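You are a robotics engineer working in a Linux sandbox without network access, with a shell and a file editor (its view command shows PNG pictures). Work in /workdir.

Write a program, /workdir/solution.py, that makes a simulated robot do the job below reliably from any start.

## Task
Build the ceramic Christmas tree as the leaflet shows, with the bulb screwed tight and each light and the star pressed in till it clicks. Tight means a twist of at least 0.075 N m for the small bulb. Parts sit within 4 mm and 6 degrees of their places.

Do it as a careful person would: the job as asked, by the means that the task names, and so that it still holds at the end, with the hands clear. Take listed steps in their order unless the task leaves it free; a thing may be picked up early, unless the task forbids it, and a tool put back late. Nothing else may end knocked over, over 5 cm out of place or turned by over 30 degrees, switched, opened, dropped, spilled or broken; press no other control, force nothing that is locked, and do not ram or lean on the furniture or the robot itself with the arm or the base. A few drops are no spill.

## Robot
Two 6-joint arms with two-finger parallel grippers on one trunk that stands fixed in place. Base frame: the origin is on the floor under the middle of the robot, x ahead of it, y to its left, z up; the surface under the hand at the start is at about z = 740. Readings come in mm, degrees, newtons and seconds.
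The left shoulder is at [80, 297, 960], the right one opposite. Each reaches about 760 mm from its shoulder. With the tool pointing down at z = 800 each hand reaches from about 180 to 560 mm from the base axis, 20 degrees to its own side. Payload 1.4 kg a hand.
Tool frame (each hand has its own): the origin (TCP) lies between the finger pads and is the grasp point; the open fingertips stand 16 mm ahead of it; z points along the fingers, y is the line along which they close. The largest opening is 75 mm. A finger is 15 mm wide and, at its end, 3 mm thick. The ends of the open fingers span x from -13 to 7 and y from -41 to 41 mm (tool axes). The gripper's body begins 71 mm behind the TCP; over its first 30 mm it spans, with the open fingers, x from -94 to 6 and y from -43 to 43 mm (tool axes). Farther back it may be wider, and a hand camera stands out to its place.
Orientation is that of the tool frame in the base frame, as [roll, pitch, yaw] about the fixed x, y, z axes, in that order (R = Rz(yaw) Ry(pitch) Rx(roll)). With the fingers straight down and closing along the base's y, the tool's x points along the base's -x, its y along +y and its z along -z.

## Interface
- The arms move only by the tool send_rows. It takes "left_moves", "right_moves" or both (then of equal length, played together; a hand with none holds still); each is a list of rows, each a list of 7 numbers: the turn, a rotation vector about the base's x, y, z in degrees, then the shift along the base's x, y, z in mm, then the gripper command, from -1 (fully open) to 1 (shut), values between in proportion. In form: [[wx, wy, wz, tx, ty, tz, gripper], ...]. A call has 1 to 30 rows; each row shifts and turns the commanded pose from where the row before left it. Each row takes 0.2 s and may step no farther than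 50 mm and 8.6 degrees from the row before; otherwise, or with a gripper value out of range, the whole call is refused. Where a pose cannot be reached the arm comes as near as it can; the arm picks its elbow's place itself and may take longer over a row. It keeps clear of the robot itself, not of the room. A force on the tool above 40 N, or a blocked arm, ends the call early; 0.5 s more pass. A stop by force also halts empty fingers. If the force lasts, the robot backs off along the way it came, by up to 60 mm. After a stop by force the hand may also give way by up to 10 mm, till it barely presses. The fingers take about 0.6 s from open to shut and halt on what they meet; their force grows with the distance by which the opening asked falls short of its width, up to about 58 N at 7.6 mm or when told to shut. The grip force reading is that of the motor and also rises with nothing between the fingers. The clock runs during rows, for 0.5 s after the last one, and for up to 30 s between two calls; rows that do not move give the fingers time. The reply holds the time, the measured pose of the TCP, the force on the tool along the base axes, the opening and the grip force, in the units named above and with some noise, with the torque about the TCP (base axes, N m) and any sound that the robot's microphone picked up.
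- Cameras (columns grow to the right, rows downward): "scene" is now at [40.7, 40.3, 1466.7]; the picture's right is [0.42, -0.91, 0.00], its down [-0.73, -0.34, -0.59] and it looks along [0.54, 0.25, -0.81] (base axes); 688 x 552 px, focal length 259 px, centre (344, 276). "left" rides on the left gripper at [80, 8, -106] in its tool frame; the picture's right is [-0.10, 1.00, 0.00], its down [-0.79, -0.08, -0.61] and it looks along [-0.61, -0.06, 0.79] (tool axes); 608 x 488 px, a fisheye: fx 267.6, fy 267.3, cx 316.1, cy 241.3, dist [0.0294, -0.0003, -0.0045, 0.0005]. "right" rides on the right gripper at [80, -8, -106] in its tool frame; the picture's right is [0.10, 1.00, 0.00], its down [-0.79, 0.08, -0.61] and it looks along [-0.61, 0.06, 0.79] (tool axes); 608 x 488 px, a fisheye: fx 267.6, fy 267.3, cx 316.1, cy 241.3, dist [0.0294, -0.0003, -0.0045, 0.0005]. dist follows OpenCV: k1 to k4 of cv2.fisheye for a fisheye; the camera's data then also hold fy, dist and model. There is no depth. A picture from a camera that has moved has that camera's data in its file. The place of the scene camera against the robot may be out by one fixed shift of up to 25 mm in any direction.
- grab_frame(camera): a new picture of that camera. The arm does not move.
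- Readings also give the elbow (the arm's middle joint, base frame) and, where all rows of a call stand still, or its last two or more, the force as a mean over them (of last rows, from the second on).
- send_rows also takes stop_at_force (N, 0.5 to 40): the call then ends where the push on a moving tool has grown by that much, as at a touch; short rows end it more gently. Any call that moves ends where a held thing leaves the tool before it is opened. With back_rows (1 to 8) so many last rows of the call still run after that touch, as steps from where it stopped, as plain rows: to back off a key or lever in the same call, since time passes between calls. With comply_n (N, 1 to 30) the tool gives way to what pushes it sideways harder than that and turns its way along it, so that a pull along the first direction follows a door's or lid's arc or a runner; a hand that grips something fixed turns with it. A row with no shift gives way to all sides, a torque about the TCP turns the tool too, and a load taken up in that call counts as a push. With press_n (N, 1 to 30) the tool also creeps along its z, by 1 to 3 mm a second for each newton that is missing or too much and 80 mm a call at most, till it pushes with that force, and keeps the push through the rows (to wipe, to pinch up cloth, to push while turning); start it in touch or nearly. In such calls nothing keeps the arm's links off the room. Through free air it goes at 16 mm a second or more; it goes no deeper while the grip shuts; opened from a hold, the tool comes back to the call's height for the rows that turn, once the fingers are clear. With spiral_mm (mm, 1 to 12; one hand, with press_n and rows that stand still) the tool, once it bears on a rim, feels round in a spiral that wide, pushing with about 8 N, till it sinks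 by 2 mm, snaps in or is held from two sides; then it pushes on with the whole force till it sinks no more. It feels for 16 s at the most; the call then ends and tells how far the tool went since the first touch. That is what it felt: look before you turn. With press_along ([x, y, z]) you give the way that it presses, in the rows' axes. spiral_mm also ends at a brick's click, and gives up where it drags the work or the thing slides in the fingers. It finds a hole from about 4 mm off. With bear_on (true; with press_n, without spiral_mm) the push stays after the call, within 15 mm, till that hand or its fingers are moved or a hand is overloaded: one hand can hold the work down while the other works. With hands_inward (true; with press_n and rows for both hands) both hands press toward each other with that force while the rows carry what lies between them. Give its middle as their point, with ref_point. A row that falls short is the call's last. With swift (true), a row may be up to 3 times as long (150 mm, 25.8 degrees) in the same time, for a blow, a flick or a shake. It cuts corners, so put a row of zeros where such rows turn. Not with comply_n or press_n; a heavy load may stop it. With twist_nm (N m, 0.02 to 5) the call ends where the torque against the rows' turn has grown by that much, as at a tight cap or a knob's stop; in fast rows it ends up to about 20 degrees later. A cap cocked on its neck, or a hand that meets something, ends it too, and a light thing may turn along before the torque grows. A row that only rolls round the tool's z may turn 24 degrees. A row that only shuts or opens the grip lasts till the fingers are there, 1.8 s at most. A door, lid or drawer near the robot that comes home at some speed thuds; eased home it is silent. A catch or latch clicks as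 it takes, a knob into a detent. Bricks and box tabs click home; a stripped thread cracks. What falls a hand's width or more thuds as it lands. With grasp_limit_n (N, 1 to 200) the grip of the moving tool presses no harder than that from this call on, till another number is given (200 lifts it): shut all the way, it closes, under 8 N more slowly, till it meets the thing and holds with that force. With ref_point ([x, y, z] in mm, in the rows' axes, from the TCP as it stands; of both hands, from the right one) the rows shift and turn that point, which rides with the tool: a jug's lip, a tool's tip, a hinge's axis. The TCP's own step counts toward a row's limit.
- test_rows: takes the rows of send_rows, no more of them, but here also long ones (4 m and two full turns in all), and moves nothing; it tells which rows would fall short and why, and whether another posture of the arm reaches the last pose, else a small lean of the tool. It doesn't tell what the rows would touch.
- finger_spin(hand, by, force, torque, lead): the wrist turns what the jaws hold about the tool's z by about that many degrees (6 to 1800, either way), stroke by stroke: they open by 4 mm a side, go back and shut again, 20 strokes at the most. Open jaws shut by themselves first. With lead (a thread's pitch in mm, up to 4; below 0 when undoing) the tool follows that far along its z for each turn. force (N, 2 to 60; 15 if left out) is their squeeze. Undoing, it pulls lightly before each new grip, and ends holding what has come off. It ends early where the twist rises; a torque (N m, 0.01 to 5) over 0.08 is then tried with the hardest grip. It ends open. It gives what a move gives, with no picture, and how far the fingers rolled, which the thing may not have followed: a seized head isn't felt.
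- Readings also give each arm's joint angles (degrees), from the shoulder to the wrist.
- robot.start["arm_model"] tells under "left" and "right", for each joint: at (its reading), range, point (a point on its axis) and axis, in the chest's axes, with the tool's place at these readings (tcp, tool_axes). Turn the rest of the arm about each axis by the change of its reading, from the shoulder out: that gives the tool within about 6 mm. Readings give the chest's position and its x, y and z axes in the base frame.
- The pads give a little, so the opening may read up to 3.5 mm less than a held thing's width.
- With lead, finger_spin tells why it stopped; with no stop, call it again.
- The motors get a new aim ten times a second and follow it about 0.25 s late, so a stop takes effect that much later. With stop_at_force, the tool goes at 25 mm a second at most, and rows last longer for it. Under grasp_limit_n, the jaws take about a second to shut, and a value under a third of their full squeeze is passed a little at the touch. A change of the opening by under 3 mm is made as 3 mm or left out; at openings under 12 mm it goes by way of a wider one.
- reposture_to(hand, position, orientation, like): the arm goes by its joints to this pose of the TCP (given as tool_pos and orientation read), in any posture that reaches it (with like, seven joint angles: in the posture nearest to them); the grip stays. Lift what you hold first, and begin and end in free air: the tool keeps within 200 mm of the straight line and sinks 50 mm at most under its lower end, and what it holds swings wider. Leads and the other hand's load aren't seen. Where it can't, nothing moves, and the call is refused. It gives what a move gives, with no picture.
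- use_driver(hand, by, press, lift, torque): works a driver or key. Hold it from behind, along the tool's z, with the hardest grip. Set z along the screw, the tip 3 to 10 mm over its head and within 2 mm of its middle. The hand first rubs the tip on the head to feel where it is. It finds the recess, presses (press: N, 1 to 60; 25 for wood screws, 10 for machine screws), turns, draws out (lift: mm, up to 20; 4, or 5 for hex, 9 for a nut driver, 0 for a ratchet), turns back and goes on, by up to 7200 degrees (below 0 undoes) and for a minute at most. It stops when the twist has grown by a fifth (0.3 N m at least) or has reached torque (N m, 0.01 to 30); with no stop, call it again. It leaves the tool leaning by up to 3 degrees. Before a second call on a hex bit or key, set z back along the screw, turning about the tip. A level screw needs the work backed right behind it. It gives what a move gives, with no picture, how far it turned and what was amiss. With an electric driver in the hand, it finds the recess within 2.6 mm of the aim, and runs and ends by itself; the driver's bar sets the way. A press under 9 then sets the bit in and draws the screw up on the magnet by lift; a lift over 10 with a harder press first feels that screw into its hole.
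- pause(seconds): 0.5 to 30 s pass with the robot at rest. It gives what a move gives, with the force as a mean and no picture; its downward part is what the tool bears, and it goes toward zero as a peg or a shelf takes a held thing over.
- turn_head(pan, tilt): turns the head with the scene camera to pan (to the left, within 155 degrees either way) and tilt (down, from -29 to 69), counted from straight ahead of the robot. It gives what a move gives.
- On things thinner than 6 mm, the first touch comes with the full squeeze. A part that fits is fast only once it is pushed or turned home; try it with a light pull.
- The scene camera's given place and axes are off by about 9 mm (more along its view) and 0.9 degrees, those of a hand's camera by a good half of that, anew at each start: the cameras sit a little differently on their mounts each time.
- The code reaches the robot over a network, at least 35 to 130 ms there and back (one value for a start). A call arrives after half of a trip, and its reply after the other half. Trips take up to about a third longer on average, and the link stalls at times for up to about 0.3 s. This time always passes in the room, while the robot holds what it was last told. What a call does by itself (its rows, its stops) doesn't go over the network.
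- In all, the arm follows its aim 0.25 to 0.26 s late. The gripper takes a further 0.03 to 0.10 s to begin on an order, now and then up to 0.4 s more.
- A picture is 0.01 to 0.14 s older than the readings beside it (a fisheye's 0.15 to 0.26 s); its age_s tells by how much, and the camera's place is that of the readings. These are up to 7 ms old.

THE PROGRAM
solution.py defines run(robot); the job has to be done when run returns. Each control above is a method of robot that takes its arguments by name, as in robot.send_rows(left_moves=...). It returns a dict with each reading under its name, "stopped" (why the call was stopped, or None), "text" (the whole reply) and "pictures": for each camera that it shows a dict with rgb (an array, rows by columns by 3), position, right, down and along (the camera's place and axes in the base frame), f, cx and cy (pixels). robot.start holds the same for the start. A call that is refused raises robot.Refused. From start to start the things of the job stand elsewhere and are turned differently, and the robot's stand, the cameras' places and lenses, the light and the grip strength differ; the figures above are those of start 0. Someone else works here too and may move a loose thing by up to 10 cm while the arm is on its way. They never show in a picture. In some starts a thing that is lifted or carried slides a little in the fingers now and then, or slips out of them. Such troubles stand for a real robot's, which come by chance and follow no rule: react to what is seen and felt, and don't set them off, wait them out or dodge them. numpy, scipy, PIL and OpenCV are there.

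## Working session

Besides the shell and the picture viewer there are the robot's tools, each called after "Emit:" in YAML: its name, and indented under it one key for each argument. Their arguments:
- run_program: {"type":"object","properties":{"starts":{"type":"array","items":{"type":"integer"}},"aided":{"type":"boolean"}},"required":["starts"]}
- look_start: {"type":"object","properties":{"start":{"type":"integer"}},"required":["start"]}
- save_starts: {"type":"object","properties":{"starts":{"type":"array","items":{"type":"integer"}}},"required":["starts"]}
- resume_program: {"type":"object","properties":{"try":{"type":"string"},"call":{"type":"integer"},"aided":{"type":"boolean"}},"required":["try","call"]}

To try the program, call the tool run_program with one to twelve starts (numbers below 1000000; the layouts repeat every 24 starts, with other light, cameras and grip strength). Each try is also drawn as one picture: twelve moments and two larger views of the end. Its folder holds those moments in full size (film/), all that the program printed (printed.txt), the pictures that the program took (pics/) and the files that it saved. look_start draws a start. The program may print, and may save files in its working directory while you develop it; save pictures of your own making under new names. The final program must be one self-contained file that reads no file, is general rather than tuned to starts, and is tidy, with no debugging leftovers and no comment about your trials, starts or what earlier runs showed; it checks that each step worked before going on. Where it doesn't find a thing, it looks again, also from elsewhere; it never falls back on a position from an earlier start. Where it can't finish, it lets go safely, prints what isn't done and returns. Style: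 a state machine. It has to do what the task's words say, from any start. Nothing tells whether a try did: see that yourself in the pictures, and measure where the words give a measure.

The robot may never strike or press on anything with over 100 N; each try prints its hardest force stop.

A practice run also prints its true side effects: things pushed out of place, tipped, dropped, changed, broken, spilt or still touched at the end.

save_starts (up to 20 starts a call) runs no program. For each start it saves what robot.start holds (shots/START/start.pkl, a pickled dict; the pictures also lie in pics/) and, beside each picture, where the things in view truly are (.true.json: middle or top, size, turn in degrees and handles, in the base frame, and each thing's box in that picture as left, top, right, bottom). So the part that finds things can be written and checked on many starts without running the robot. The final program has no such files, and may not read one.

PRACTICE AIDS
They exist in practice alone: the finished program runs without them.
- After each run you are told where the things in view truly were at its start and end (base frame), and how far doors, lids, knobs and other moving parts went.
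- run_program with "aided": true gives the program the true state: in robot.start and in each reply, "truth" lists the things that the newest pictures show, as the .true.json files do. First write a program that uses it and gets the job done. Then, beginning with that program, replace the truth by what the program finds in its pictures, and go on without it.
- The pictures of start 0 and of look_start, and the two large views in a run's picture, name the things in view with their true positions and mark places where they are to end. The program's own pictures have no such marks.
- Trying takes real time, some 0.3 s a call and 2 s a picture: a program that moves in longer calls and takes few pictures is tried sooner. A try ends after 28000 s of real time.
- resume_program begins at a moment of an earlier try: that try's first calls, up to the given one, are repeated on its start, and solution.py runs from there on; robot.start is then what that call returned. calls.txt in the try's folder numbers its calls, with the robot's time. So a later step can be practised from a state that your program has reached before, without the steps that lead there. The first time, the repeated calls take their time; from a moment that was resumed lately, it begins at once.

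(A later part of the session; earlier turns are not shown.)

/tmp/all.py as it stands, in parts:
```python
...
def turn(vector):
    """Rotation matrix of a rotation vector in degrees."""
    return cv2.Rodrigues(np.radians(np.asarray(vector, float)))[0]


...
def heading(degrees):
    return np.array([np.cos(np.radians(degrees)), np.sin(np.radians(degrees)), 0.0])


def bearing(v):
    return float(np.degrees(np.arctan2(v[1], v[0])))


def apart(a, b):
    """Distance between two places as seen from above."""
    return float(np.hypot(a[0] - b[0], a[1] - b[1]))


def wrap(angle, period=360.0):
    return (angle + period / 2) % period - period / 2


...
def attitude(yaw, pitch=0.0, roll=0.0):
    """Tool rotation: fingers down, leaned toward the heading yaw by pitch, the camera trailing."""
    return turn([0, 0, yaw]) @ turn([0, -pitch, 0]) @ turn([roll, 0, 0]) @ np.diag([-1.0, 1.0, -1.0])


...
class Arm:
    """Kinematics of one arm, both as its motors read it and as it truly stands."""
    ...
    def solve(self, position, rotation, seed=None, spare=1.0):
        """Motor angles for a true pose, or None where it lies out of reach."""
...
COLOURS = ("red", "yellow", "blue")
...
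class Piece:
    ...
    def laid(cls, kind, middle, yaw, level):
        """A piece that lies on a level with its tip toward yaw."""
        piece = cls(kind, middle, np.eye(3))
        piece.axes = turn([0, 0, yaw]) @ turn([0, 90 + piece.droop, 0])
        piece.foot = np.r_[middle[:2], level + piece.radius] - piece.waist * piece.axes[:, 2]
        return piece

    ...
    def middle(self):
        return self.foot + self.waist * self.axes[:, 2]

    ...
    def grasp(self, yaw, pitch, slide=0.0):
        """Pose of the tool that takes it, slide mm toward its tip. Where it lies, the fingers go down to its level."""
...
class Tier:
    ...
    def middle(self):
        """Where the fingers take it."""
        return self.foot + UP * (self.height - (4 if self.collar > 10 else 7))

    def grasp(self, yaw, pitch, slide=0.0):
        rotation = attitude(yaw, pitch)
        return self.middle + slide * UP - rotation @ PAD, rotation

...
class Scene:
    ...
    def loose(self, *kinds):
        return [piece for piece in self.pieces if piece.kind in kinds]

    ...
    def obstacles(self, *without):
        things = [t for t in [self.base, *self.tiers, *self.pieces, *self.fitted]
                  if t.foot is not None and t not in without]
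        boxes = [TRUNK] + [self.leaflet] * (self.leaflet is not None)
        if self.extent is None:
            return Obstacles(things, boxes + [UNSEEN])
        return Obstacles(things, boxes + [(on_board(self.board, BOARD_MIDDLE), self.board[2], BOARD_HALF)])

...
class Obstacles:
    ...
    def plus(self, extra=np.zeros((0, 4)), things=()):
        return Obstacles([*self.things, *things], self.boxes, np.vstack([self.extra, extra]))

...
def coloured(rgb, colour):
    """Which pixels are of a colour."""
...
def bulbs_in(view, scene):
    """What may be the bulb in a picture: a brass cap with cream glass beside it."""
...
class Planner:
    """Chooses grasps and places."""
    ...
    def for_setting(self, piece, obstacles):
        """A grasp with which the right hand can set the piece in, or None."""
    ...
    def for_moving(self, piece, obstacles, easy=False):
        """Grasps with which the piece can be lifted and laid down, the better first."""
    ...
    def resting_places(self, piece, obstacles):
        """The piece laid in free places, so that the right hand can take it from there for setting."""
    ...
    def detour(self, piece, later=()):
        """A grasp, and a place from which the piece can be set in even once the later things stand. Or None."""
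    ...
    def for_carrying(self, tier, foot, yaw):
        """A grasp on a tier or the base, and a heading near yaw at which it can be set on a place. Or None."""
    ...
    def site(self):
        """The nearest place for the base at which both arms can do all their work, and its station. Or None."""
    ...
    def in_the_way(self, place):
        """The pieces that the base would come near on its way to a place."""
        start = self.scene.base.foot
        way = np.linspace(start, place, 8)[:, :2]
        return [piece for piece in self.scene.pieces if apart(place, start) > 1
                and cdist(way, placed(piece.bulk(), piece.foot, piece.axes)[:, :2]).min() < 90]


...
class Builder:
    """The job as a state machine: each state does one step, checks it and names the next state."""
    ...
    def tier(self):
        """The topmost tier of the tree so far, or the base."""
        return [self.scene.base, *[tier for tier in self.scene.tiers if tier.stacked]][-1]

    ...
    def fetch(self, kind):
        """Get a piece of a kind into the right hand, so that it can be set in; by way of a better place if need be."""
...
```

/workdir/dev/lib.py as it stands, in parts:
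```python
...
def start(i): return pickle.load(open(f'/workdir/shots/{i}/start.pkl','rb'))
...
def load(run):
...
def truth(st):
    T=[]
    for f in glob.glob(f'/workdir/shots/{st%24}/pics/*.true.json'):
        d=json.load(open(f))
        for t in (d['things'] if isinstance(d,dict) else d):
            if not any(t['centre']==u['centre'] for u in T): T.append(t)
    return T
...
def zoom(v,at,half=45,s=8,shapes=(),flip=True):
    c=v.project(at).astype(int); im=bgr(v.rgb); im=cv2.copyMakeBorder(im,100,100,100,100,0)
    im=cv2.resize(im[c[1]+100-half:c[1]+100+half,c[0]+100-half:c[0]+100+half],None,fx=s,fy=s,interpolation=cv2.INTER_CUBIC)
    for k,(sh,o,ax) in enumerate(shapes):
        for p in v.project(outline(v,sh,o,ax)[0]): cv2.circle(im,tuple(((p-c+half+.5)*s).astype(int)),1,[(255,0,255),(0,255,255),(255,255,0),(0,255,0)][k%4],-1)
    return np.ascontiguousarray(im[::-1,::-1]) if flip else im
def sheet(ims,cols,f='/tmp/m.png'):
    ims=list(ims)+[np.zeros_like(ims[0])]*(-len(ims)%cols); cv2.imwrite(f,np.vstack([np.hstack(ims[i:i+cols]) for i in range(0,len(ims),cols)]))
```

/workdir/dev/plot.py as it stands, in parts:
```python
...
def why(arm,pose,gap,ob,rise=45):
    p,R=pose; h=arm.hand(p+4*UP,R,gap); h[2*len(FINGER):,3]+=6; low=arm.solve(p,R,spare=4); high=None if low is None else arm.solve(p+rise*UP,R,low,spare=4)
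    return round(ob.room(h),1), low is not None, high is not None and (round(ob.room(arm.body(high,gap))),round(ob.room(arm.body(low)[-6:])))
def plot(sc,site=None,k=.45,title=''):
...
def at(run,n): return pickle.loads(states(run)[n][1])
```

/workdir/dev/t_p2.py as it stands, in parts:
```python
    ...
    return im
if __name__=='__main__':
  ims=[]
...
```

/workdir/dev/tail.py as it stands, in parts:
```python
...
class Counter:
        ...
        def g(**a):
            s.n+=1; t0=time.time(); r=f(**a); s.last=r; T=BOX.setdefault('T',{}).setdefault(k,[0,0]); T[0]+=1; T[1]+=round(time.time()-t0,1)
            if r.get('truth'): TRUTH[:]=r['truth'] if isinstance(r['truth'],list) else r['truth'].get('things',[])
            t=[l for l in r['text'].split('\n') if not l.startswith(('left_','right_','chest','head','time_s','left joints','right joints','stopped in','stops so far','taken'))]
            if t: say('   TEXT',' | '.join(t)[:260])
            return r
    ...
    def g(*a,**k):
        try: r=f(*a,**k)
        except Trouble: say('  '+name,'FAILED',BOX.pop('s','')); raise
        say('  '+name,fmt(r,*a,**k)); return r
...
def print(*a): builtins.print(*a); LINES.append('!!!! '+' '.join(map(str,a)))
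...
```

```bash
cd /workdir/dev; cat > dry.py <<'E'
from plot import *
import time
SC=pickle.load(open('/workdir/dev/scenes.pkl','rb'))
def g2s(t,g): return '%s%s/%d/%d/%d/%d'%(t.name[:2],g.arm.name[0].upper(),wrap(g.yaw-t.yaw,180) if isinstance(t,Piece) else g.yaw,g.pitch,g.gap,g.slide)
def dry(n,verbose=True):
    sc,L,R=copy.deepcopy(SC[n]); b=Builder.__new__(Builder); b.scene=sc; b.left,b.right=L,R; b.planner=Planner(sc,L,R); log=[]
    b.site=b.station=None; b.surveys=b.trims=0; b.troubles=[]; b.ready=b.tight=False
    for k,v in getattr(Builder,'DEFAULTS',{}).items(): setattr(b,k,v)
    class H:
        def move(s,p,g,laid): log.append('mv '+g2s(p,g)+'>%d'%laid.middle[2]); p.foot,p.axes,p.shape=laid.foot,laid.axes,laid.shape
        def take(s,t,g): s.t=t; log.append(g2s(t,g)) if isinstance(t,Tier) else log.append('.')
        def lift(s,*a): pass
        def stand(s,foot,yaw,rise): log.append('@(%d,%d)'%tuple((foot-s.t.foot)[:2])) if foot[2]<745 else 0; s.t.foot=np.array(foot); return 0
        def release(s,*a): pass
        def carry(s,t,g,foot,yaw): s.take(t,g); s.stand(foot,yaw,0)
    b.hands=H(); state='plan'; t0=time.time()
    def stack():
        below=b.tier; tier=next(t for t in sc.tiers if not t.stacked)
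        c=b.planner.for_carrying(tier,np.r_[below.foot[:2],tier.seat],b.station+110)
        if c is None: log.append('NO '+tier.name)
        else: log.append(g2s(tier,c[0])+'>%d'%(c[1]-b.station-110))
        tier.foot=np.r_[below.foot[:2],tier.seat]; tier.stacked=True
    try:
        for _ in range(8):
            state=getattr(b,state)()
            if state=='choose': break
        for kind in ['bulb',None]+['red']*6+[None]+['yellow']*5+[None]+['blue']*4+['star']:
            if kind is None: stack(); continue
            try: p=b.fetch(kind); sc.pieces.remove(p)
            except Trouble as e: log.append('FAIL %s %s'%(kind,[(p.middle[:2].round(),round(p.yaw)) for p in sc.loose(kind)])); continue
            if kind in COLOURS: b.tier.filled.append(len(b.tier.filled))
    except Trouble as e: log.append('FAIL '+state+' '+str(e))
    print(n,'%.0fs'%(time.time()-t0),'station',b.station and round(b.station),' '.join(log).replace('. .','..').replace('. .','..'),flush=True)
if __name__=='__main__':
    for n in (map(int,sys.argv[1:]) if sys.argv[1:] else range(24)): dry(n)
E
(python3 dry.py $(seq 0 11) > /tmp/a.txt 2>&1 &  python3 dry.py $(seq 12 23) > /tmp/b.txt 2>&1; wait); cat /tmp/a.txt /tmp/b.txt
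```

```text
0 4s station -125 mv yeL/0/10/28/0>764 mv yeL/0/25/28/0>764 mv reL/0/10/28/0>764 mv blL/0/10/28/0>764 mv blR/0/10/13/-14>764 baL/-8/20/75/0 @(-48,-12) mv buR/0/10/39/0>751 . laL/19/20/75/0>0 ... mv reR/0/10/28/0>764 . mv reL/-15/35/24/0>764 . mv reR/0/35/28/0>764 . miL/52/20/75/0>0 .. mv yeL/0/25/28/0>764 . mv yeL/0/25/28/0>764 . mv yeR/0/10/28/0>764 . smL/30/50/75/0>0 .. mv blR/0/25/28/0>764 . mv blL/0/10/28/0>764 ..
1 8s station -127 mv reL/0/10/28/0>764 mv reL/-15/25/24/0>764 mv reL/0/10/28/0>745 mv yeL/-90/25/56/0>764 baL/-6/20/75/0 @(-12,-48) mv buL/0/25/39/0>769 . laL/16/20/75/0>0 ... mv reR/0/10/28/0>764 . mv reL/0/45/28/0>764 . FAIL red [(array([356.,  33.]), -89)] miL/49/20/75/0>0 ... mv yeL/0/10/28/0>764 . mv yeL/15/45/24/0>764 . smL/31/50/75/0>0 mv blR/0/10/28/0>764 . mv blR/0/35/28/0>764 . mv blL/0/10/28/0>764 . mv blR/0/10/28/0>764 ..
2 2s station -142 mv blL/0/10/28/0>764 mv reL/0/10/28/0>764 mv yeL/-90/45/56/0>764 mv yeL/0/10/28/0>764 baL/-9/20/75/0 @(-108,-36) mv buR/0/10/39/0>769 . laL/17/20/75/0>0 .. mv reR/0/10/28/0>764 . mv reR/-15/45/24/0>764 . mv reL/0/25/28/0>764 . mv reR/0/10/28/0>764 . miL/44/20/75/0>0 .. mv yeR/0/25/28/0>764 . mv yeL/0/10/28/0>764 . mv yeL/0/10/21/0>764 . NO small tier .. mv blR/0/10/28/0>764 . mv blL/0/10/28/0>764 ..
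3 3s station -143 mv reL/-90/25/56/0>764 mv reL/0/25/28/0>764 mv yeL/-15/45/24/0>764 mv buR/0/10/39/0>769 . laL/6/20/75/0>0 ... mv reR/0/10/28/0>764 . mv reR/0/35/28/0>764 . mv reL/0/25/28/0>764 . miL/37/20/75/0>0 ... mv yeR/0/25/28/0>764 . mv yeR/0/45/28/0>764 . smL/24/55/75/0>0 mv blR/0/10/28/0>764 . mv blL/0/25/28/0>764 . mv blL/0/10/28/0>764 . mv blL/0/35/28/0>764 ..
4 2s station -121 mv reL/0/10/21/7>764 mv yeL/0/10/28/0>764 baL/7/20/75/0 @(-84,-108) mv buR/0/10/39/0>769 . laL/34/20/75/0>0 ... mv reR/0/10/28/0>764 . mv reL/0/10/28/0>764 . mv reR/0/10/28/0>764 . miL/63/20/75/0>0 . mv yeR/0/10/28/0>764 . mv yeR/0/10/28/0>764 . mv yeL/0/25/28/0>764 . mv yeL/0/10/28/0>764 . smL/49/50/75/0>0 mv blR/0/10/28/0>764 . mv blR/15/10/24/0>764 . mv blL/0/45/28/0>764 . mv blL/0/10/28/0>764 ..
5 3s station -127 mv buR/-90/10/67/0>769 mv blL/0/10/28/0>764 mv reL/0/10/28/0>764 . laL/18/20/75/0>0 .. mv reR/0/10/28/0>764 . mv reL/0/25/28/0>764 . mv reR/0/-10/28/0>764 . mv reL/0/10/28/0>764 . miL/47/20/75/0>0 mv yeR/0/10/28/0>764 . mv yeL/15/25/24/0>764 . mv yeL/0/-10/28/0>745 . mv yeR/0/10/28/0>764 . mv yeR/15/35/24/0>764 . smL/22/50/75/0>0 . mv blL/0/25/28/0>764 . mv blL/0/10/28/0>764 . mv blL/0/-10/28/0>764 ..
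6 2s station -127 mv buL/0/10/39/0>769 mv reL/0/10/28/0>764 mv blL/15/25/24/0>764 mv blL/0/10/28/0>764 mv yeR/-90/25/56/0>764 baL/-7/20/75/0 @(-36,-36) mv buR/0/10/39/0>769 . laL/21/20/75/0>0 ... mv reL/0/25/28/0>764 . mv reL/0/10/28/0>764 . mv reR/0/10/28/0>764 . miL/52/20/75/0>0 . mv yeL/0/10/28/0>764 . mv yeL/0/35/28/0>764 . mv yeL/0/10/28/0>764 . mv yeL/0/10/28/0>764 . smL/37/40/75/0>0 .. mv blR/0/10/28/0>764 . mv blL/0/-10/28/0>745 ..
7 2s station -131 mv yeL/30/10/27/-7>764 mv blL/0/25/28/0>764 mv reR/-90/45/56/0>764 mv buR/0/10/39/0>769 . laL/18/20/75/0>0 ... mv reR/0/10/28/0>764 . mv reL/0/10/28/0>764 . mv reR/15/-35/24/0>764 . miL/53/20/75/0>0 . mv yeL/0/25/28/0>764 . mv yeL/0/45/28/0>764 . mv yeR/0/10/28/0>764 . mv yeL/0/10/28/0>764 . smL/33/40/75/0>0 .. mv blR/0/10/21/0>764 . mv blL/0/10/28/0>764 ..
8 4s station -143 mv yeL/0/10/28/0>764 mv yeL/0/10/28/0>764 mv reL/0/10/28/0>745 baL/-17/20/75/0 @(-84,36) mv buR/0/10/39/0>769 . laL/13/20/75/0>0 .... mv reL/0/10/28/0>745 . mv reR/0/35/28/0>764 . miL/41/20/75/0>0 .. mv yeL/0/10/28/0>764 . mv yeL/0/10/28/0>764 . mv yeR/-15/45/24/0>764 . smL/20/65/75/0>0 mv blL/0/35/28/0>764 . mv blL/0/10/28/0>764 . mv blL/30/50/27/0>764 . mv blL/0/25/28/0>764 ..
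9 2s station -146 mv blL/0/35/28/0>764 mv blR/-90/45/56/0>764 baL/-24/20/75/0 @(-24,0) mv buR/0/35/39/0>769 . laL/1/20/75/0>0 ... mv reR/0/10/28/0>764 . mv reR/0/10/28/0>764 . mv reR/0/25/28/0>764 . miL/21/20/75/0>0 . mv yeR/0/10/28/0>764 . mv yeR/0/10/28/0>764 . mv yeR/0/10/28/0>764 . mv yeR/0/35/28/0>764 . smL/19/50/75/0>0 .. mv blL/0/35/28/0>764 . mv blR/0/25/28/0>764 ..
10 2s station -124 mv reL/0/10/28/0>764 mv buL/0/10/39/0>769 . laL/20/20/75/0>0 ... mv reL/0/10/28/0>764 . mv reL/0/10/28/0>764 . mv reL/0/25/28/0>764 . miL/41/20/75/0>0 .. mv yeL/0/10/28/0>764 . mv yeR/0/10/28/0>764 . mv yeR/0/45/28/0>764 . smL/31/70/75/0>0 mv blR/0/10/28/0>764 . mv blL/0/10/28/0>764 . mv blR/15/45/24/0>764 . mv blR/0/10/28/0>764 ..
11 2s station -139 mv blL/0/25/28/0>764 mv buR/0/10/39/0>769 . laL/6/20/75/0>0 .. mv reL/0/10/28/0>764 . mv reR/0/10/28/0>764 . mv reL/0/25/28/0>764 . mv reR/0/25/28/0>764 . miL/38/20/75/0>0 . mv yeR/0/10/21/0>764 . mv yeR/0/10/28/0>764 . mv yeL/-15/45/24/0>764 . mv yeR/0/25/28/0>764 . smL/29/30/75/0>0 . mv blR/0/10/28/0>764 . mv blL/0/45/28/0>764 . mv blL/0/10/21/0>764 ..
12 2s station -131 mv reL/0/10/28/0>764 mv blL/0/10/28/0>764 mv blL/-90/10/56/0>745 mv reR/-90/35/56/0>764 mv reL/0/35/28/0>764 mv yeL/0/35/28/0>764 FAIL shift the base cannot be brought nearer
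13 4s station -130 mv buL/0/10/39/0>769 mv yeR/-90/35/56/0>764 mv reL/-90/25/56/0>764 mv reL/0/25/28/0>764 mv reL/-15/35/24/0>764 mv yeL/0/35/28/0>745 baL/-1/20/75/0 @(-48,-96) . laL/17/20/75/0>0 ... mv reR/0/10/28/0>764 . mv reL/0/10/28/0>764 . mv reL/0/35/28/0>764 . miL/52/20/75/0>0 .... mv yeR/0/25/28/0>764 . smL/41/50/75/0>0 . mv blL/0/10/28/0>764 . mv blL/0/45/28/0>764 . FAIL blue [(array([703.,  15.]), 78)] .
14 4s station -126 . laL/19/20/75/0>0 . mv reR/-15/35/24/0>764 . mv reL/-15/25/24/0>764 . mv reL/0/35/28/0>764 . mv reL/0/45/28/0>764 . mv reL/0/45/28/0>764 . miL/43/20/75/0>0 . mv yeR/0/10/28/0>764 . mv yeL/0/10/28/0>764 . mv yeL/0/45/28/0>764 . FAIL yellow [(array([698.,  32.]), 29)] smL/32/70/75/0>0 ... mv blR/0/35/28/0>764 ..
15 5s station -133 mv blL/0/25/28/0>764 mv yeL/0/10/28/0>745 mv blL/-90/45/56/0>764 mv reL/0/35/28/0>764 mv yeR/-30/45/27/-7>764 baL/-17/20/75/0 @(-48,12) mv blL/-30/45/27/0>764 FAIL bulb [] laL/10/20/75/0>0 . mv reR/0/10/28/0>764 . mv reR/0/10/28/0>764 . mv reR/0/45/21/0>764 . mv reR/0/10/28/0>764 . FAIL red [(array([725., -26.]), 83)] miL/33/20/75/0>0 ... mv yeL/0/35/21/0>764 . mv yeL/0/10/28/0>745 . smL/30/55/75/0>0 ... mv blR/0/45/28/0>764 ..
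16 2s station -127 mv blL/0/25/28/0>764 mv blL/0/25/28/0>764 mv buR/0/-10/39/0>769 . laL/11/20/75/0>0 . mv reL/0/10/28/0>764 . mv reL/0/10/28/0>764 . mv reR/0/10/28/0>764 . mv reL/0/10/28/0>764 . mv reL/0/10/28/0>764 . miL/52/20/75/0>0 . mv yeR/0/10/28/0>764 . mv yeL/0/-10/28/0>745 . mv yeL/0/10/28/0>764 . mv yeL/15/45/24/0>764 . smL/29/30/75/0>0 .. mv blR/0/10/28/0>764 . mv blL/0/25/28/0>764 ..
17 3s station -122 mv yeL/0/10/28/0>764 mv blL/0/10/28/0>764 mv reR/-30/45/27/0>764 mv blL/0/10/28/0>764 mv reR/15/10/16/-14>764 baL/-1/20/75/0 @(-72,-48) . laL/30/20/75/0>0 .. mv reR/0/10/28/0>764 . mv reL/0/10/28/0>764 . mv reL/0/35/28/0>764 . mv reL/0/45/28/0>764 . miL/53/30/75/0>0 . mv yeR/0/35/28/0>764 . mv yeL/15/25/24/0>764 . mv yeL/0/10/28/0>764 . mv yeL/-15/45/24/0>764 . smL/36/65/75/0>0 .. mv blR/-15/45/24/0>764 . mv blR/0/10/28/0>764 ..
18 2s station -132 mv yeL/15/45/24/0>764 mv blL/15/35/24/0>764 mv buR/0/10/39/0>769 . laL/8/20/75/0>0 . mv reR/0/10/28/0>764 . mv reR/0/10/28/0>764 . mv reL/0/10/28/0>764 . mv reL/0/10/28/0>764 . mv reR/0/10/28/0>764 . miL/47/20/75/0>0 . mv yeR/0/10/28/0>764 . mv yeL/0/10/28/0>764 . mv yeL/0/10/28/0>764 . mv yeL/0/10/28/0>764 . smL/28/60/75/0>0 . mv blR/0/10/28/0>764 . mv blR/-15/45/24/0>764 . mv blR/0/10/28/0>764 ..
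19 2s station -156 mv reL/0/45/28/0>764 mv yeL/0/35/28/0>764 mv buR/0/10/39/0>769 . laL/2/20/75/0>0 ... mv reR/0/35/21/0>764 . mv reL/0/45/28/0>764 . mv reR/15/35/24/0>764 . miL/35/20/75/0>0 ... mv yeL/0/10/28/0>764 . mv yeL/0/25/28/0>764 . smL/21/50/75/0>0 . mv blR/0/25/28/0>764 . mv blR/-15/45/24/0>764 . mv blL/0/25/28/0>764 ..
20 2s station -128 mv reL/0/10/13/-14>764 mv buR/15/45/35/0>769 . laL/17/20/75/0>0 .. mv reL/0/35/28/0>764 . mv reR/0/10/28/0>764 . mv reR/0/10/28/0>764 . mv reR/0/10/28/0>764 . miL/57/20/75/0>0 mv yeL/0/10/28/0>764 . mv yeL/0/35/28/0>764 . mv yeL/0/10/28/0>764 . mv yeR/0/10/28/0>764 . mv yeL/0/10/28/0>764 . smL/38/20/75/0>0 mv blR/0/25/28/0>764 . mv blL/0/10/28/0>764 . mv blL/15/35/24/0>764 . mv blL/0/10/28/0>764 ..
21 2s station -144 mv yeL/0/10/28/0>764 mv yeL/0/35/28/0>764 baL/-26/20/75/0 @(-36,24) mv buR/0/10/39/0>769 . laL/4/20/75/0>0 .. mv reR/0/25/28/0>764 . mv reR/0/25/28/0>764 . mv reR/0/10/28/0>764 . mv reL/0/35/28/0>764 . miL/31/20/75/0>0 .. mv yeR/0/35/28/0>764 . mv yeR/0/10/28/0>764 . mv yeR/0/10/28/0>764 . smL/22/30/75/0>0 mv blR/0/10/28/0>764 . mv blR/0/10/28/0>764 . mv blL/0/10/28/0>764 . mv blL/0/45/28/0>764 ..
22 2s station -121 mv buL/0/10/39/0>769 mv yeL/0/10/28/0>764 mv reL/0/10/28/0>745 mv yeL/0/25/28/0>764 FAIL shift the base cannot be brought nearer
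23 3s station -144 mv reL/0/10/28/0>764 mv blL/-15/35/24/0>764 mv yeL/0/35/28/0>764 mv reR/-90/50/56/0>764 baL/-22/20/75/0 @(-12,24) mv blL/-30/50/27/0>764 mv buR/0/10/39/0>751 . laL/5/20/75/0>0 ... mv reR/-15/45/24/0>764 . mv reL/0/10/28/0>764 . mv reR/0/10/28/0>764 . miL/43/20/75/0>0 . mv yeR/0/25/28/0>764 . mv yeR/0/10/28/0>764 . mv yeL/0/25/28/0>764 . mv yeL/0/25/28/0>764 . smL/18/40/75/0>0 ... mv blL/0/10/28/0>764 ..
```

```bash
cd /workdir/dev; cat > t.py <<'E'
from dry import *
ims=[]
for n in (1,12,13,14,15,22):
    sc,L,R=SC[n]; site=Planner(sc,L,R).site()[0]; ims.append(plot(sc,site,.55,str(n))[:,130:])
sheet(ims,2)
E
python3 t.py
```

```text
(no output)
```

View /tmp/m.png

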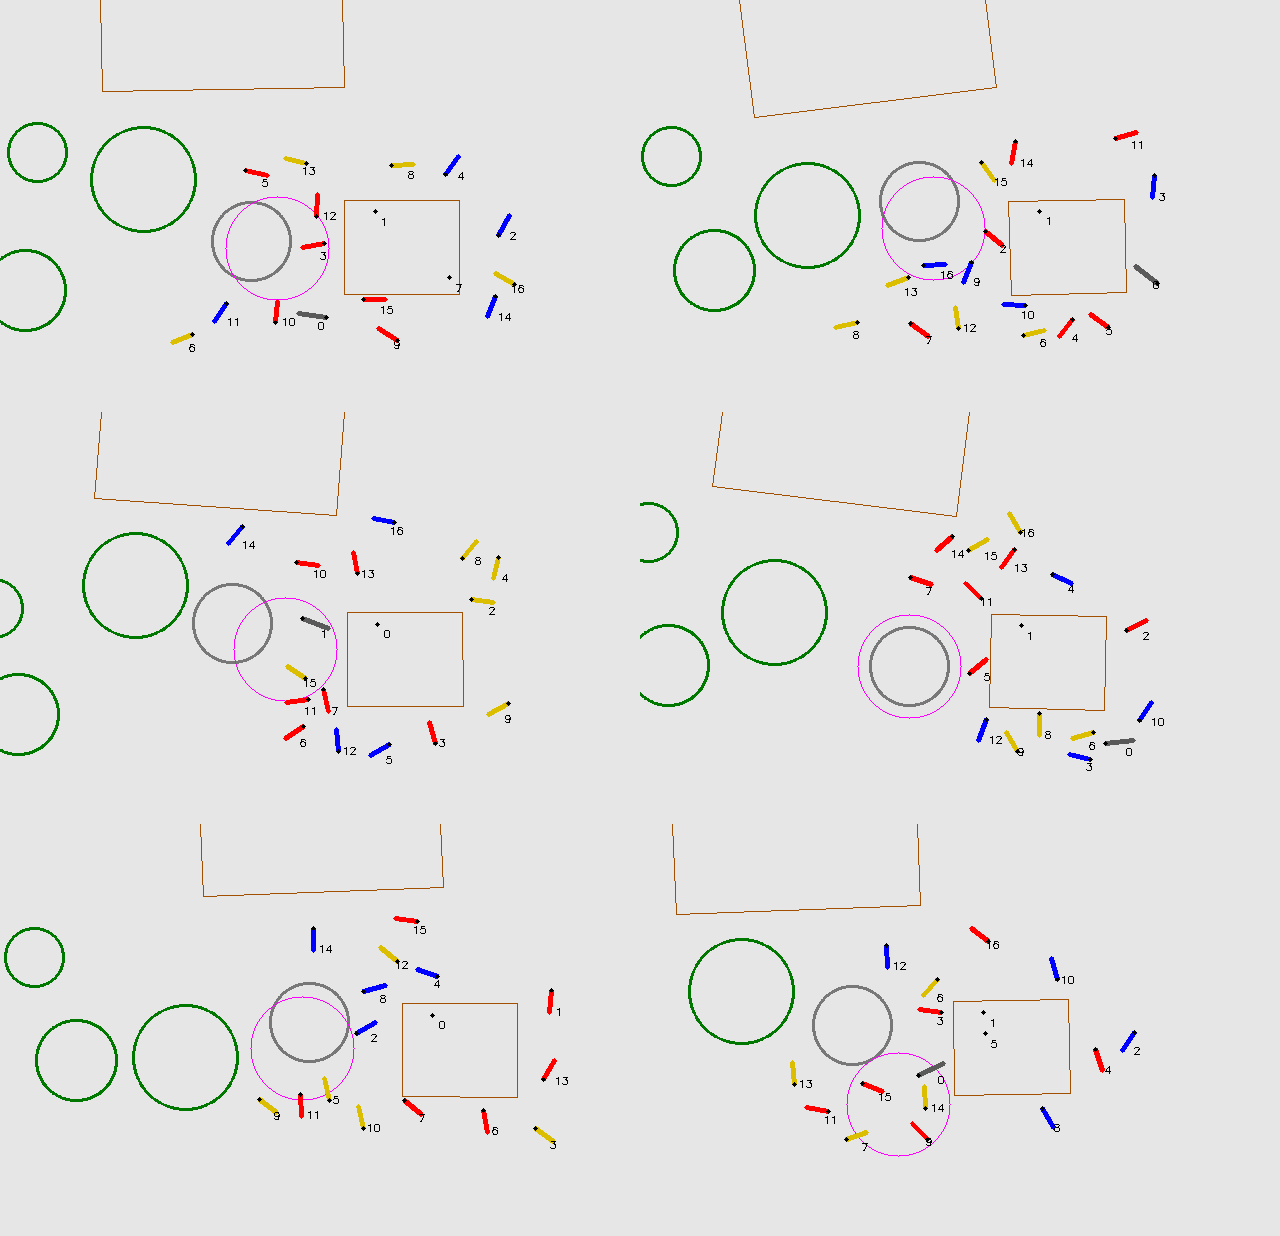

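```bash
cd /workdir/dev; cat > t.py <<'E'
from dry import *
def best(n,i,pitches=range(-35,56,10)):
    sc,L,R=SC[n]; p=sc.pieces[i]; ob=sc.obstacles(p); out=[]
    print(n,p.name,p.middle,round(p.yaw),[(round(apart(p.middle,a.foot+a.calibration[12:15])),round(bearing(p.middle-a.foot))) for a in (L,R)])
    for a in (L,R):
        for sk in range(0,360,15):
            for pitch in pitches:
                gap=56 if abs(wrap(sk-90,180))<20 else 22+0.2*abs(wrap(sk,180))
                w=why(a,p.grasp(p.yaw+sk,pitch),gap,ob)
                if w[1] and w[2]: out.append((w[0],a.name,sk,pitch,w[2]))
    for o in sorted(out,reverse=True)[:7]: print('    ',o)
best(1,15); best(12,13); best(22,15); best(22,14); best(22,9); best(22,7); best(13,16); best(14,16); best(15,15)
sc,L,R=SC[2]; t=sc.tiers[2]; print(apart(t.foot,L.foot+L.calibration[12:15]),bearing(t.foot-L.foot)); ob=sc.obstacles(t,*sc.tiers)
for pitch in (60,65,70,75,80,85,90): print(pitch,why(L,t.grasp(bearing(t.foot-L.foot),pitch),75,ob))
E
python3 t.py; cat > t2.py <<'E'
from plot import *
b,V,S=load('043_start135'); print([t for t in truth(15) if 'bulb' in t['name']][0]['centre'])
vs=V[-10:]; ims=[]
for v in vs[:4]:
    print(v.n,[(p.middle,p.part) for p in bulbs_in(v,b.scene)]); ims.append(zoom(v,np.array([345,-217,751.]),40,4))
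sheet(ims,4)
E
python3 t2.py
```

```text
1 red light [355.68  33.33 745.85] -89 [(401, -42), (446, 48)]
     (np.float64(-0.4), 'right', 90, 45, (28, 72))
     (np.float64(-0.4), 'left', 90, 45, (28, 74))
     (np.float64(-1.7), 'right', 90, 35, (28, 108))
     (np.float64(-1.7), 'left', 90, 35, (28, 111))
     (np.float64(-1.9), 'right', 90, 25, (28, 136))
     (np.float64(-1.9), 'left', 90, 25, (28, 141))
     (np.float64(-3.0), 'right', 90, 15, (28, 153))
12 yellow light [388.61 244.07 745.85] 113 [(330, -10), (639, 59)]
     (np.float64(4.0), 'right', 330, 45, (45, 98))
     (np.float64(4.0), 'right', 315, 45, (45, 102))
     (np.float64(4.0), 'right', 300, 45, (45, 96))
     (np.float64(4.0), 'right', 285, 45, (44, 85))
     (np.float64(4.0), 'right', 270, 45, (44, 62))
     (np.float64(4.0), 'left', 345, 15, (45, 148))
     (np.float64(4.0), 'left', 345, 5, (45, 145))
22 red light [421.64 291.28 745.85] -110 [(359, -1), (697, 59)]
     (np.float64(4.0), 'left', 345, -5, (34, 158))
     (np.float64(4.0), 'left', 345, -15, (36, 146))
     (np.float64(4.0), 'left', 345, -25, (38, 153))
     (np.float64(4.0), 'left', 345, -35, (38, 138))
     (np.float64(4.0), 'left', 225, 5, (31, 165))
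     (np.float64(4.0), 'left', 225, -5, (32, 157))
     (np.float64(4.0), 'left', 225, -15, (32, 145))
22 yellow light [402.6  196.2  745.85] 3 [(356, -17), (607, 55)]
     (np.float64(4.0), 'right', 75, 45, (28, 125))
     (np.float64(4.0), 'right', 60, 45, (35, 119))
     (np.float64(4.0), 'right', 60, 35, (35, 107))
     (np.float64(4.0), 'right', 45, 45, (38, 110))
     (np.float64(4.0), 'right', 45, 35, (38, 104))
     (np.float64(4.0), 'right', 30, 45, (41, 101))
     (np.float64(4.0), 'right', 30, 35, (40, 94))
22 red light [339.84 204.43 745.85] 43 [(294, -19), (581, 61)]
     (np.float64(4.0), 'right', 345, 45, (45, 69))
     (np.float64(4.0), 'right', 345, 35, (45, 90))
     (np.float64(4.0), 'right', 330, 45, (45, 68))
     (np.float64(4.0), 'right', 330, 35, (45, 78))
     (np.float64(4.0), 'right', 315, 45, (45, 50))
     (np.float64(4.0), 'right', 255, -25, (43, 100))
     (np.float64(4.0), 'right', 60, 45, (45, 121))
22 yellow light [331.91 320.47 745.85] -71 [(270, 4), (681, 66)]
     (np.float64(4.0), 'left', 345, 35, (45, 156))
     (np.float64(4.0), 'left', 345, 25, (45, 159))
     (np.float64(4.0), 'left', 345, 15, (45, 158))
     (np.float64(4.0), 'left', 345, 5, (45, 158))
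     (np.float64(4.0), 'left', 345, -5, (45, 158))
     (np.float64(4.0), 'left', 345, -15, (45, 146))
     (np.float64(4.0), 'left', 345, -25, (45, 154))
13 blue light [702.82  14.91 745.85] 78 [(702, -24), (716, 26)]
     (np.float64(-6.2), 'left', 270, 55, (34, 87))
     (np.float64(-6.2), 'left', 255, 55, (29, 98))
14 yellow light [698.24  31.77 745.85] 29 [(694, -23), (716, 27)]
     (np.float64(-6.5), 'left', 330, 55, (26, 94))
     (np.float64(-6.5), 'left', 315, 55, (34, 98))
     (np.float64(-16.9), 'left', 300, 55, (29, 98))
15 red light [725.21 -26.49 745.85] 83 [(742, -26), (718, 22)]
767.2904921257475 33.30837518873269
60 (np.float64(47.1), False, False)
65 (np.float64(34.9), False, False)
70 (np.float64(22.9), False, False)
75 (np.float64(11.2), False, False)
80 (np.float64(-0.2), False, False)
85 (np.float64(-11.1), False, False)
90 (np.float64(-21.5), True, (25, 75))
[355.0, -217.0, 751.0]
50 []
52 []
54 []
56 []Traceback (most recent call last):
  File "/workdir/dev/t2.py", line 5, in <module>
    print(v.n,[(p.middle,p.part) for p in bulbs_in(v,b.scene)]); ims.append(zoom(v,np.array([345,-217,751.]),40,4))
                                                                            ~~~~^^^^^^^^^^^^^^^^^^^^^^^^^^^^^^^^^^
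  File "/workdir/dev/lib.py", line 53, in zoom
    im=cv2.resize(im[c[1]+100-half:c[1]+100+half,c[0]+100-half:c[0]+100+half],None,fx=s,fy=s,interpolation=cv2.INTER_CUBIC)
cv2.error: OpenCV(4.12.0) /io/opencv/modules/imgproc/src/resize.cpp:4208: error: (-215:Assertion failed) !ssize.empty() in function 'resize'
```

View /tmp/m.png

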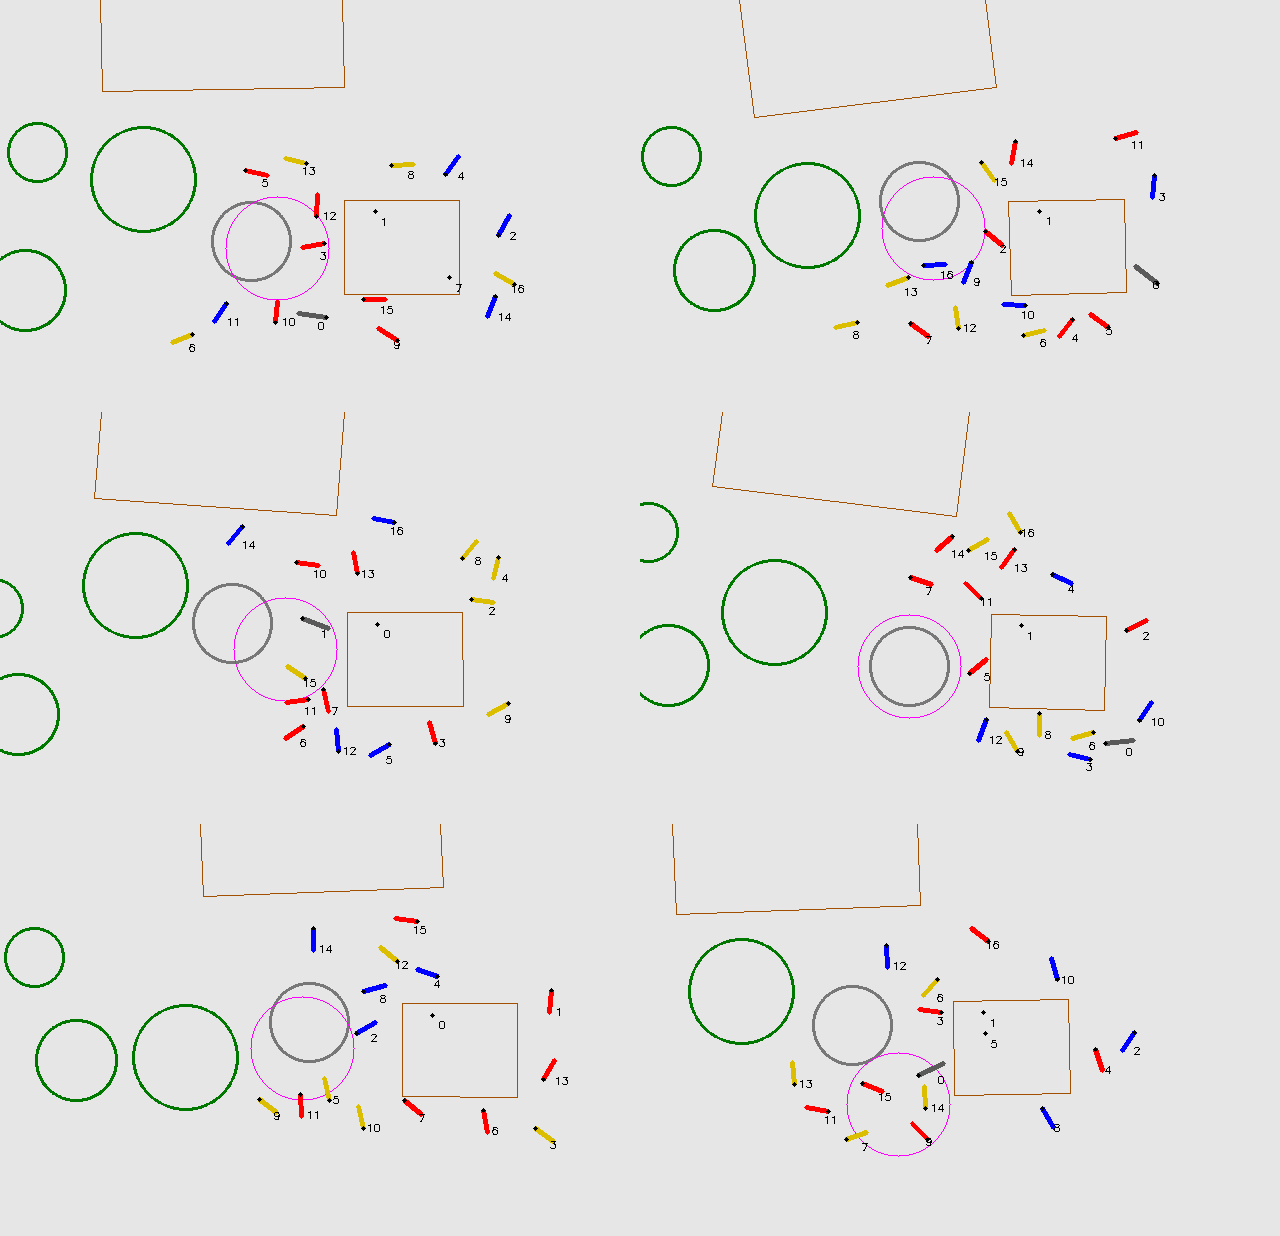

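```bash
cd /workdir/dev; cat > t.py <<'E'
from dry import *
for n in (12,22):
    sc,L,R=copy.deepcopy(SC[n]); P=Planner(sc,L,R); site,st=P.site(); tree=[t.at(site,3) for t in sc.tiers]
    for p in sc.loose("bulb", *COLOURS):
        ob = sc.obstacles(p).plus(things=tree[:("bulb", *COLOURS).index(p.kind)])
        w=p in P.in_the_way(site)
        if w or not (P.for_setting(p, ob) or any(P.for_moving(p, ob, easy=True))):
            d=P.detour(p,tree); print(n,sc.pieces.index(p),p.name,w,d and (g2s(p,d[0]),d[1].middle,round(d[1].yaw)),len(list(P.resting_places(p,sc.obstacles(p).plus(things=tree)))))
            if d: p.foot,p.axes=d[1].foot,d[1].axes
E
python3 t.py; cat > t2.py <<'E'
from plot import *
b,V,S=load('043_start135')
vs=V[-10:]; ims=[]
for v in vs[:2]:
    ims.append(zoom(v,np.array([345,-217,751.]),40,6)); m=copy.copy(v); m.rgb=np.dstack([coloured(cv2.GaussianBlur(v.rgb,(0,0),.8),c)*255. for c in('gold','cream','cream')]); ims.append(zoom(m,np.array([345,-217,751.]),40,6))
sheet(ims,2)
E
python3 t2.py
```

```text
12 2 red light False ('reL/0/10/28/0', array([404.92, -41.3 , 764.25]), -53) 47
12 9 blue light False ('blL/0/10/28/0', array([448.95,  -0.24, 764.25]), 143) 30
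12 10 blue light False ('blL/-90/10/56/0', array([360.  ,  75.  , 745.85]), 141) 28
12 11 red light False ('reR/-90/35/56/0', array([ 407.07, -131.28,  764.25]), -64) 23
12 14 red light False ('reL/0/35/28/0', array([ 452.06, -130.2 ,  764.25]), 113) 17
12 15 yellow light False ('yeL/0/35/28/0', array([ 497.05, -129.13,  764.25]), 111) 8
12 16 blue light True None 0
22 0 bulb True ('buL/0/10/39/0', array([450.  , -28.92, 769.4 ]), -55) 13
22 7 yellow light True ('yeL/0/10/28/0', array([448.5 ,  61.07, 764.25]), -62) 9
22 9 red light True ('reL/0/10/28/0', array([360.  ,  75.  , 745.85]), -54) 7
22 14 yellow light True ('yeL/0/25/28/0', array([495.  , -28.17, 764.25]), -73) 4
22 15 red light True None 2
22 16 red light False None 2
```

View /tmp/m.png

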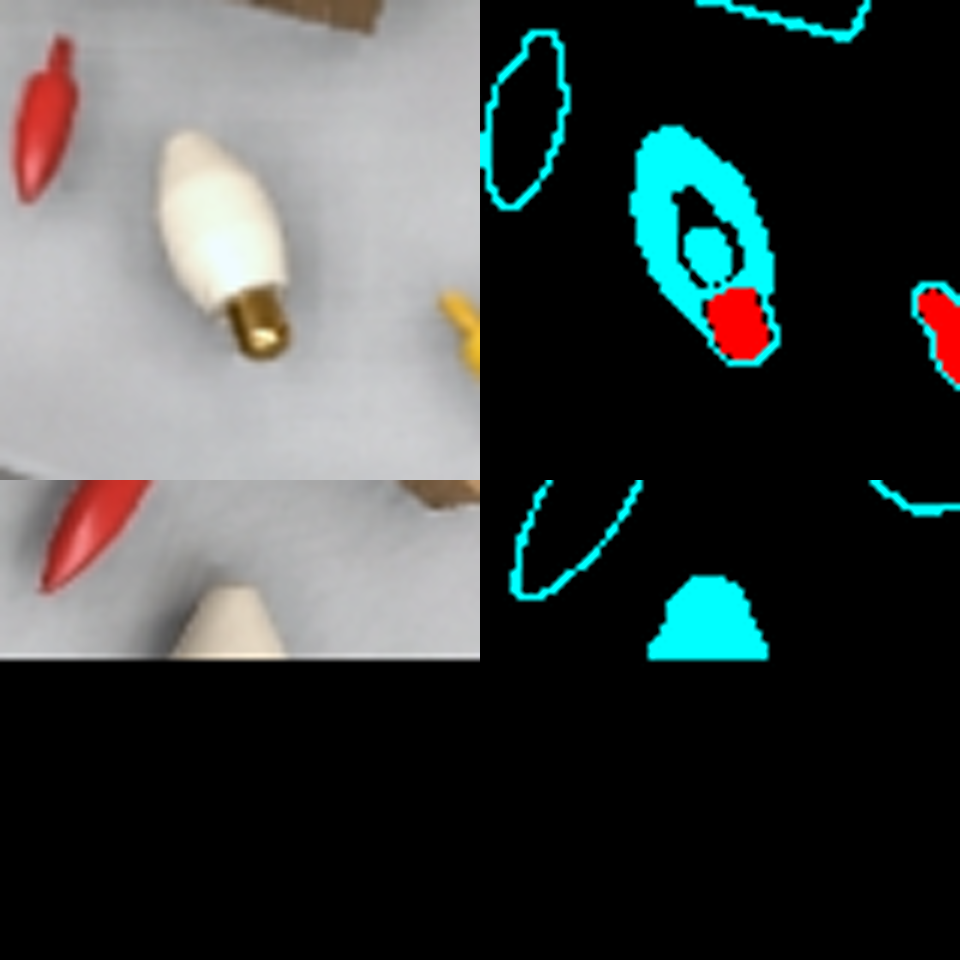

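```bash
cd /workdir/dev; cat > t.py <<'E'
from dry import *
for n in range(24):
    sc,L,R=SC[n]; T=[t for t in truth(n) if 'light' in t['name'] and t['centre'][2]<750]; A=[];B=[]
    for t in T:
        p=min(sc.pieces,key=lambda p:apart(p.middle,t['centre']))
        if apart(p.middle,t['centre'])<35 and p.kind in t['name']: A.append(complex(*t['centre'][:2])); B.append(complex(*p.middle[:2]))
    A,B=np.array(A),np.array(B); k=np.sum((B-B.mean())*np.conj(A-A.mean()))/np.sum(abs(A-A.mean())**2); o=B.mean()-k/abs(k)*A.mean()
    far=max(min(apart(p.middle,a.foot+a.calibration[12:15]) for a in(L,R)) for p in sc.pieces)
    print(n,'shift %5.1f %5.1f turn %4.1f scale %.3f res %.1f'%(o.real,o.imag,np.angle(k,deg=1),abs(k),abs(B-B.mean()-k*(A-A.mean())).max()),L.calibration[12:14],R.calibration[12:14],'far',round(far),'small',round(apart(sc.tiers[2].foot,L.foot+L.calibration[12:15])))
a=Arm('left',start(0))
def reach(R,pt,z,spare):
    for d in range(800,600,-1):
        if a.solve(np.r_[a.foot[:2],z]+d*heading(0)-R@pt,R,spare=spare) is not None: return d
for p in (50,53,56,60,65): print('light',p,[reach(attitude(0,p),np.array([6,0,16.]),742,s) for s in (4,2,.5)],[reach(attitude(0,p)@turn([0,0,90]),np.array([0,0,16.]),745,s) for s in (4,2,.5)])
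for p in (60,65,70,75,80): print('tier',p,[reach(attitude(0,p),np.array([0,0,10.]),815,s) for s in (4,2,.5)])
E
python3 t.py
```

```text
0 shift  11.1  -0.1 turn -0.9 scale 1.002 res 1.5 [-1.17 -0.34] [1.01 0.42] far 629 small 653
1 shift  -0.3   4.9 turn  0.2 scale 1.002 res 1.0 [-1.47  2.16] [ 1.54 -2.1 ] far 610 small 661
2 shift   3.5   0.8 turn -0.6 scale 1.003 res 1.6 [-1.32 -0.93] [1.8  0.62] far 643 small 767
3 shift  -6.0   2.0 turn -0.9 scale 1.001 res 2.8 [-4.06  0.24] [ 3.73 -0.19] far 660 small 684
4 shift  -3.2  -3.8 turn  2.1 scale 1.002 res 5.4 [4.85 1.08] [-5.   -0.91] far 602 small 674
5 shift  -5.9  -3.2 turn  0.5 scale 1.001 res 2.9 [ 1.55 -2.13] [-1.5   1.99] far 603 small 650
6 shift -14.1  -4.0 turn  0.3 scale 1.002 res 3.7 [ 2.36 -2.33] [-2.39  2.33] far 571 small 640
7 shift   4.7  -2.4 turn -0.3 scale 1.004 res 1.4 [ 0.36 -1.05] [-0.79  1.26] far 625 small 602
8 shift   6.9  -2.8 turn -0.1 scale 1.000 res 1.4 [0.71 0.55] [-0.69 -0.31] far 615 small 731
9 shift  -2.6  -0.3 turn -0.7 scale 1.002 res 1.2 [-2.29 -0.96] [2.09 1.11] far 645 small 668
10 shift  -3.4   4.3 turn -1.1 scale 1.004 res 1.5 [-2.5   0.27] [ 2.56 -0.39] far 614 small 741
11 shift   2.1  -3.0 turn -0.9 scale 0.999 res 3.0 [-1.89 -0.17] [1.87 0.21] far 571 small 558
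12 shift  -0.5  -2.3 turn  1.6 scale 1.005 res 2.0 [4.06 1.74] [-3.91 -1.77] far 620 small 656
13 shift  -0.4  -0.7 turn  0.2 scale 0.998 res 2.4 [ 0.9  -1.12] [-0.64  0.85] far 702 small 643
14 shift  -2.6   5.8 turn -1.2 scale 1.002 res 2.6 [-2.71 -1.03] [2.67 1.06] far 694 small 740
15 shift -11.9   2.9 turn -0.2 scale 1.000 res 2.2 [-1.17 -0.66] [1.59 0.16] far 718 small 694
16 shift   2.8  -0.6 turn -1.1 scale 1.003 res 1.8 [-2.7   0.64] [ 2.78 -0.79] far 641 small 594
17 shift  -6.6  -2.0 turn  0.5 scale 1.004 res 1.7 [ 2.38 -2.8 ] [-2.68  3.32] far 636 small 727
18 shift   4.2  -3.5 turn  0.2 scale 0.999 res 1.7 [3.18 0.48] [-3.43 -0.33] far 624 small 704
19 shift   7.5  -3.3 turn  0.4 scale 1.002 res 1.6 [0.99 0.92] [-1.01 -1.28] far 623 small 683
20 shift  -9.2   1.5 turn -0.6 scale 1.000 res 1.3 [-1.93  0.78] [ 1.86 -0.65] far 624 small 513
21 shift   2.3  -1.2 turn -0.1 scale 1.002 res 2.1 [-0.36 -0.93] [0.75 0.53] far 592 small 589
22 shift  -6.2   1.4 turn  1.1 scale 1.002 res 1.6 [2.79 2.74] [-2.83 -2.71] far 669 small 734
23 shift   0.3   0.9 turn  0.5 scale 0.999 res 2.5 [ 1.35 -1.84] [-1.32  1.79] far 675 small 631
light 50 [693, 697, 699] [721, 726, 727]
light 53 [703, 707, 709] [728, 733, 735]
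light 56 [712, 717, 719] [734, 739, 741]
light 60 [723, 728, 730] [741, 746, 748]
light 65 [736, 740, 742] [748, 753, 755]
tier 60 [723, 728, 730]
tier 65 [737, 742, 744]
tier 70 [748, 753, 755]
tier 75 [758, 762, 764]
tier 80 [764, 769, 771]
```

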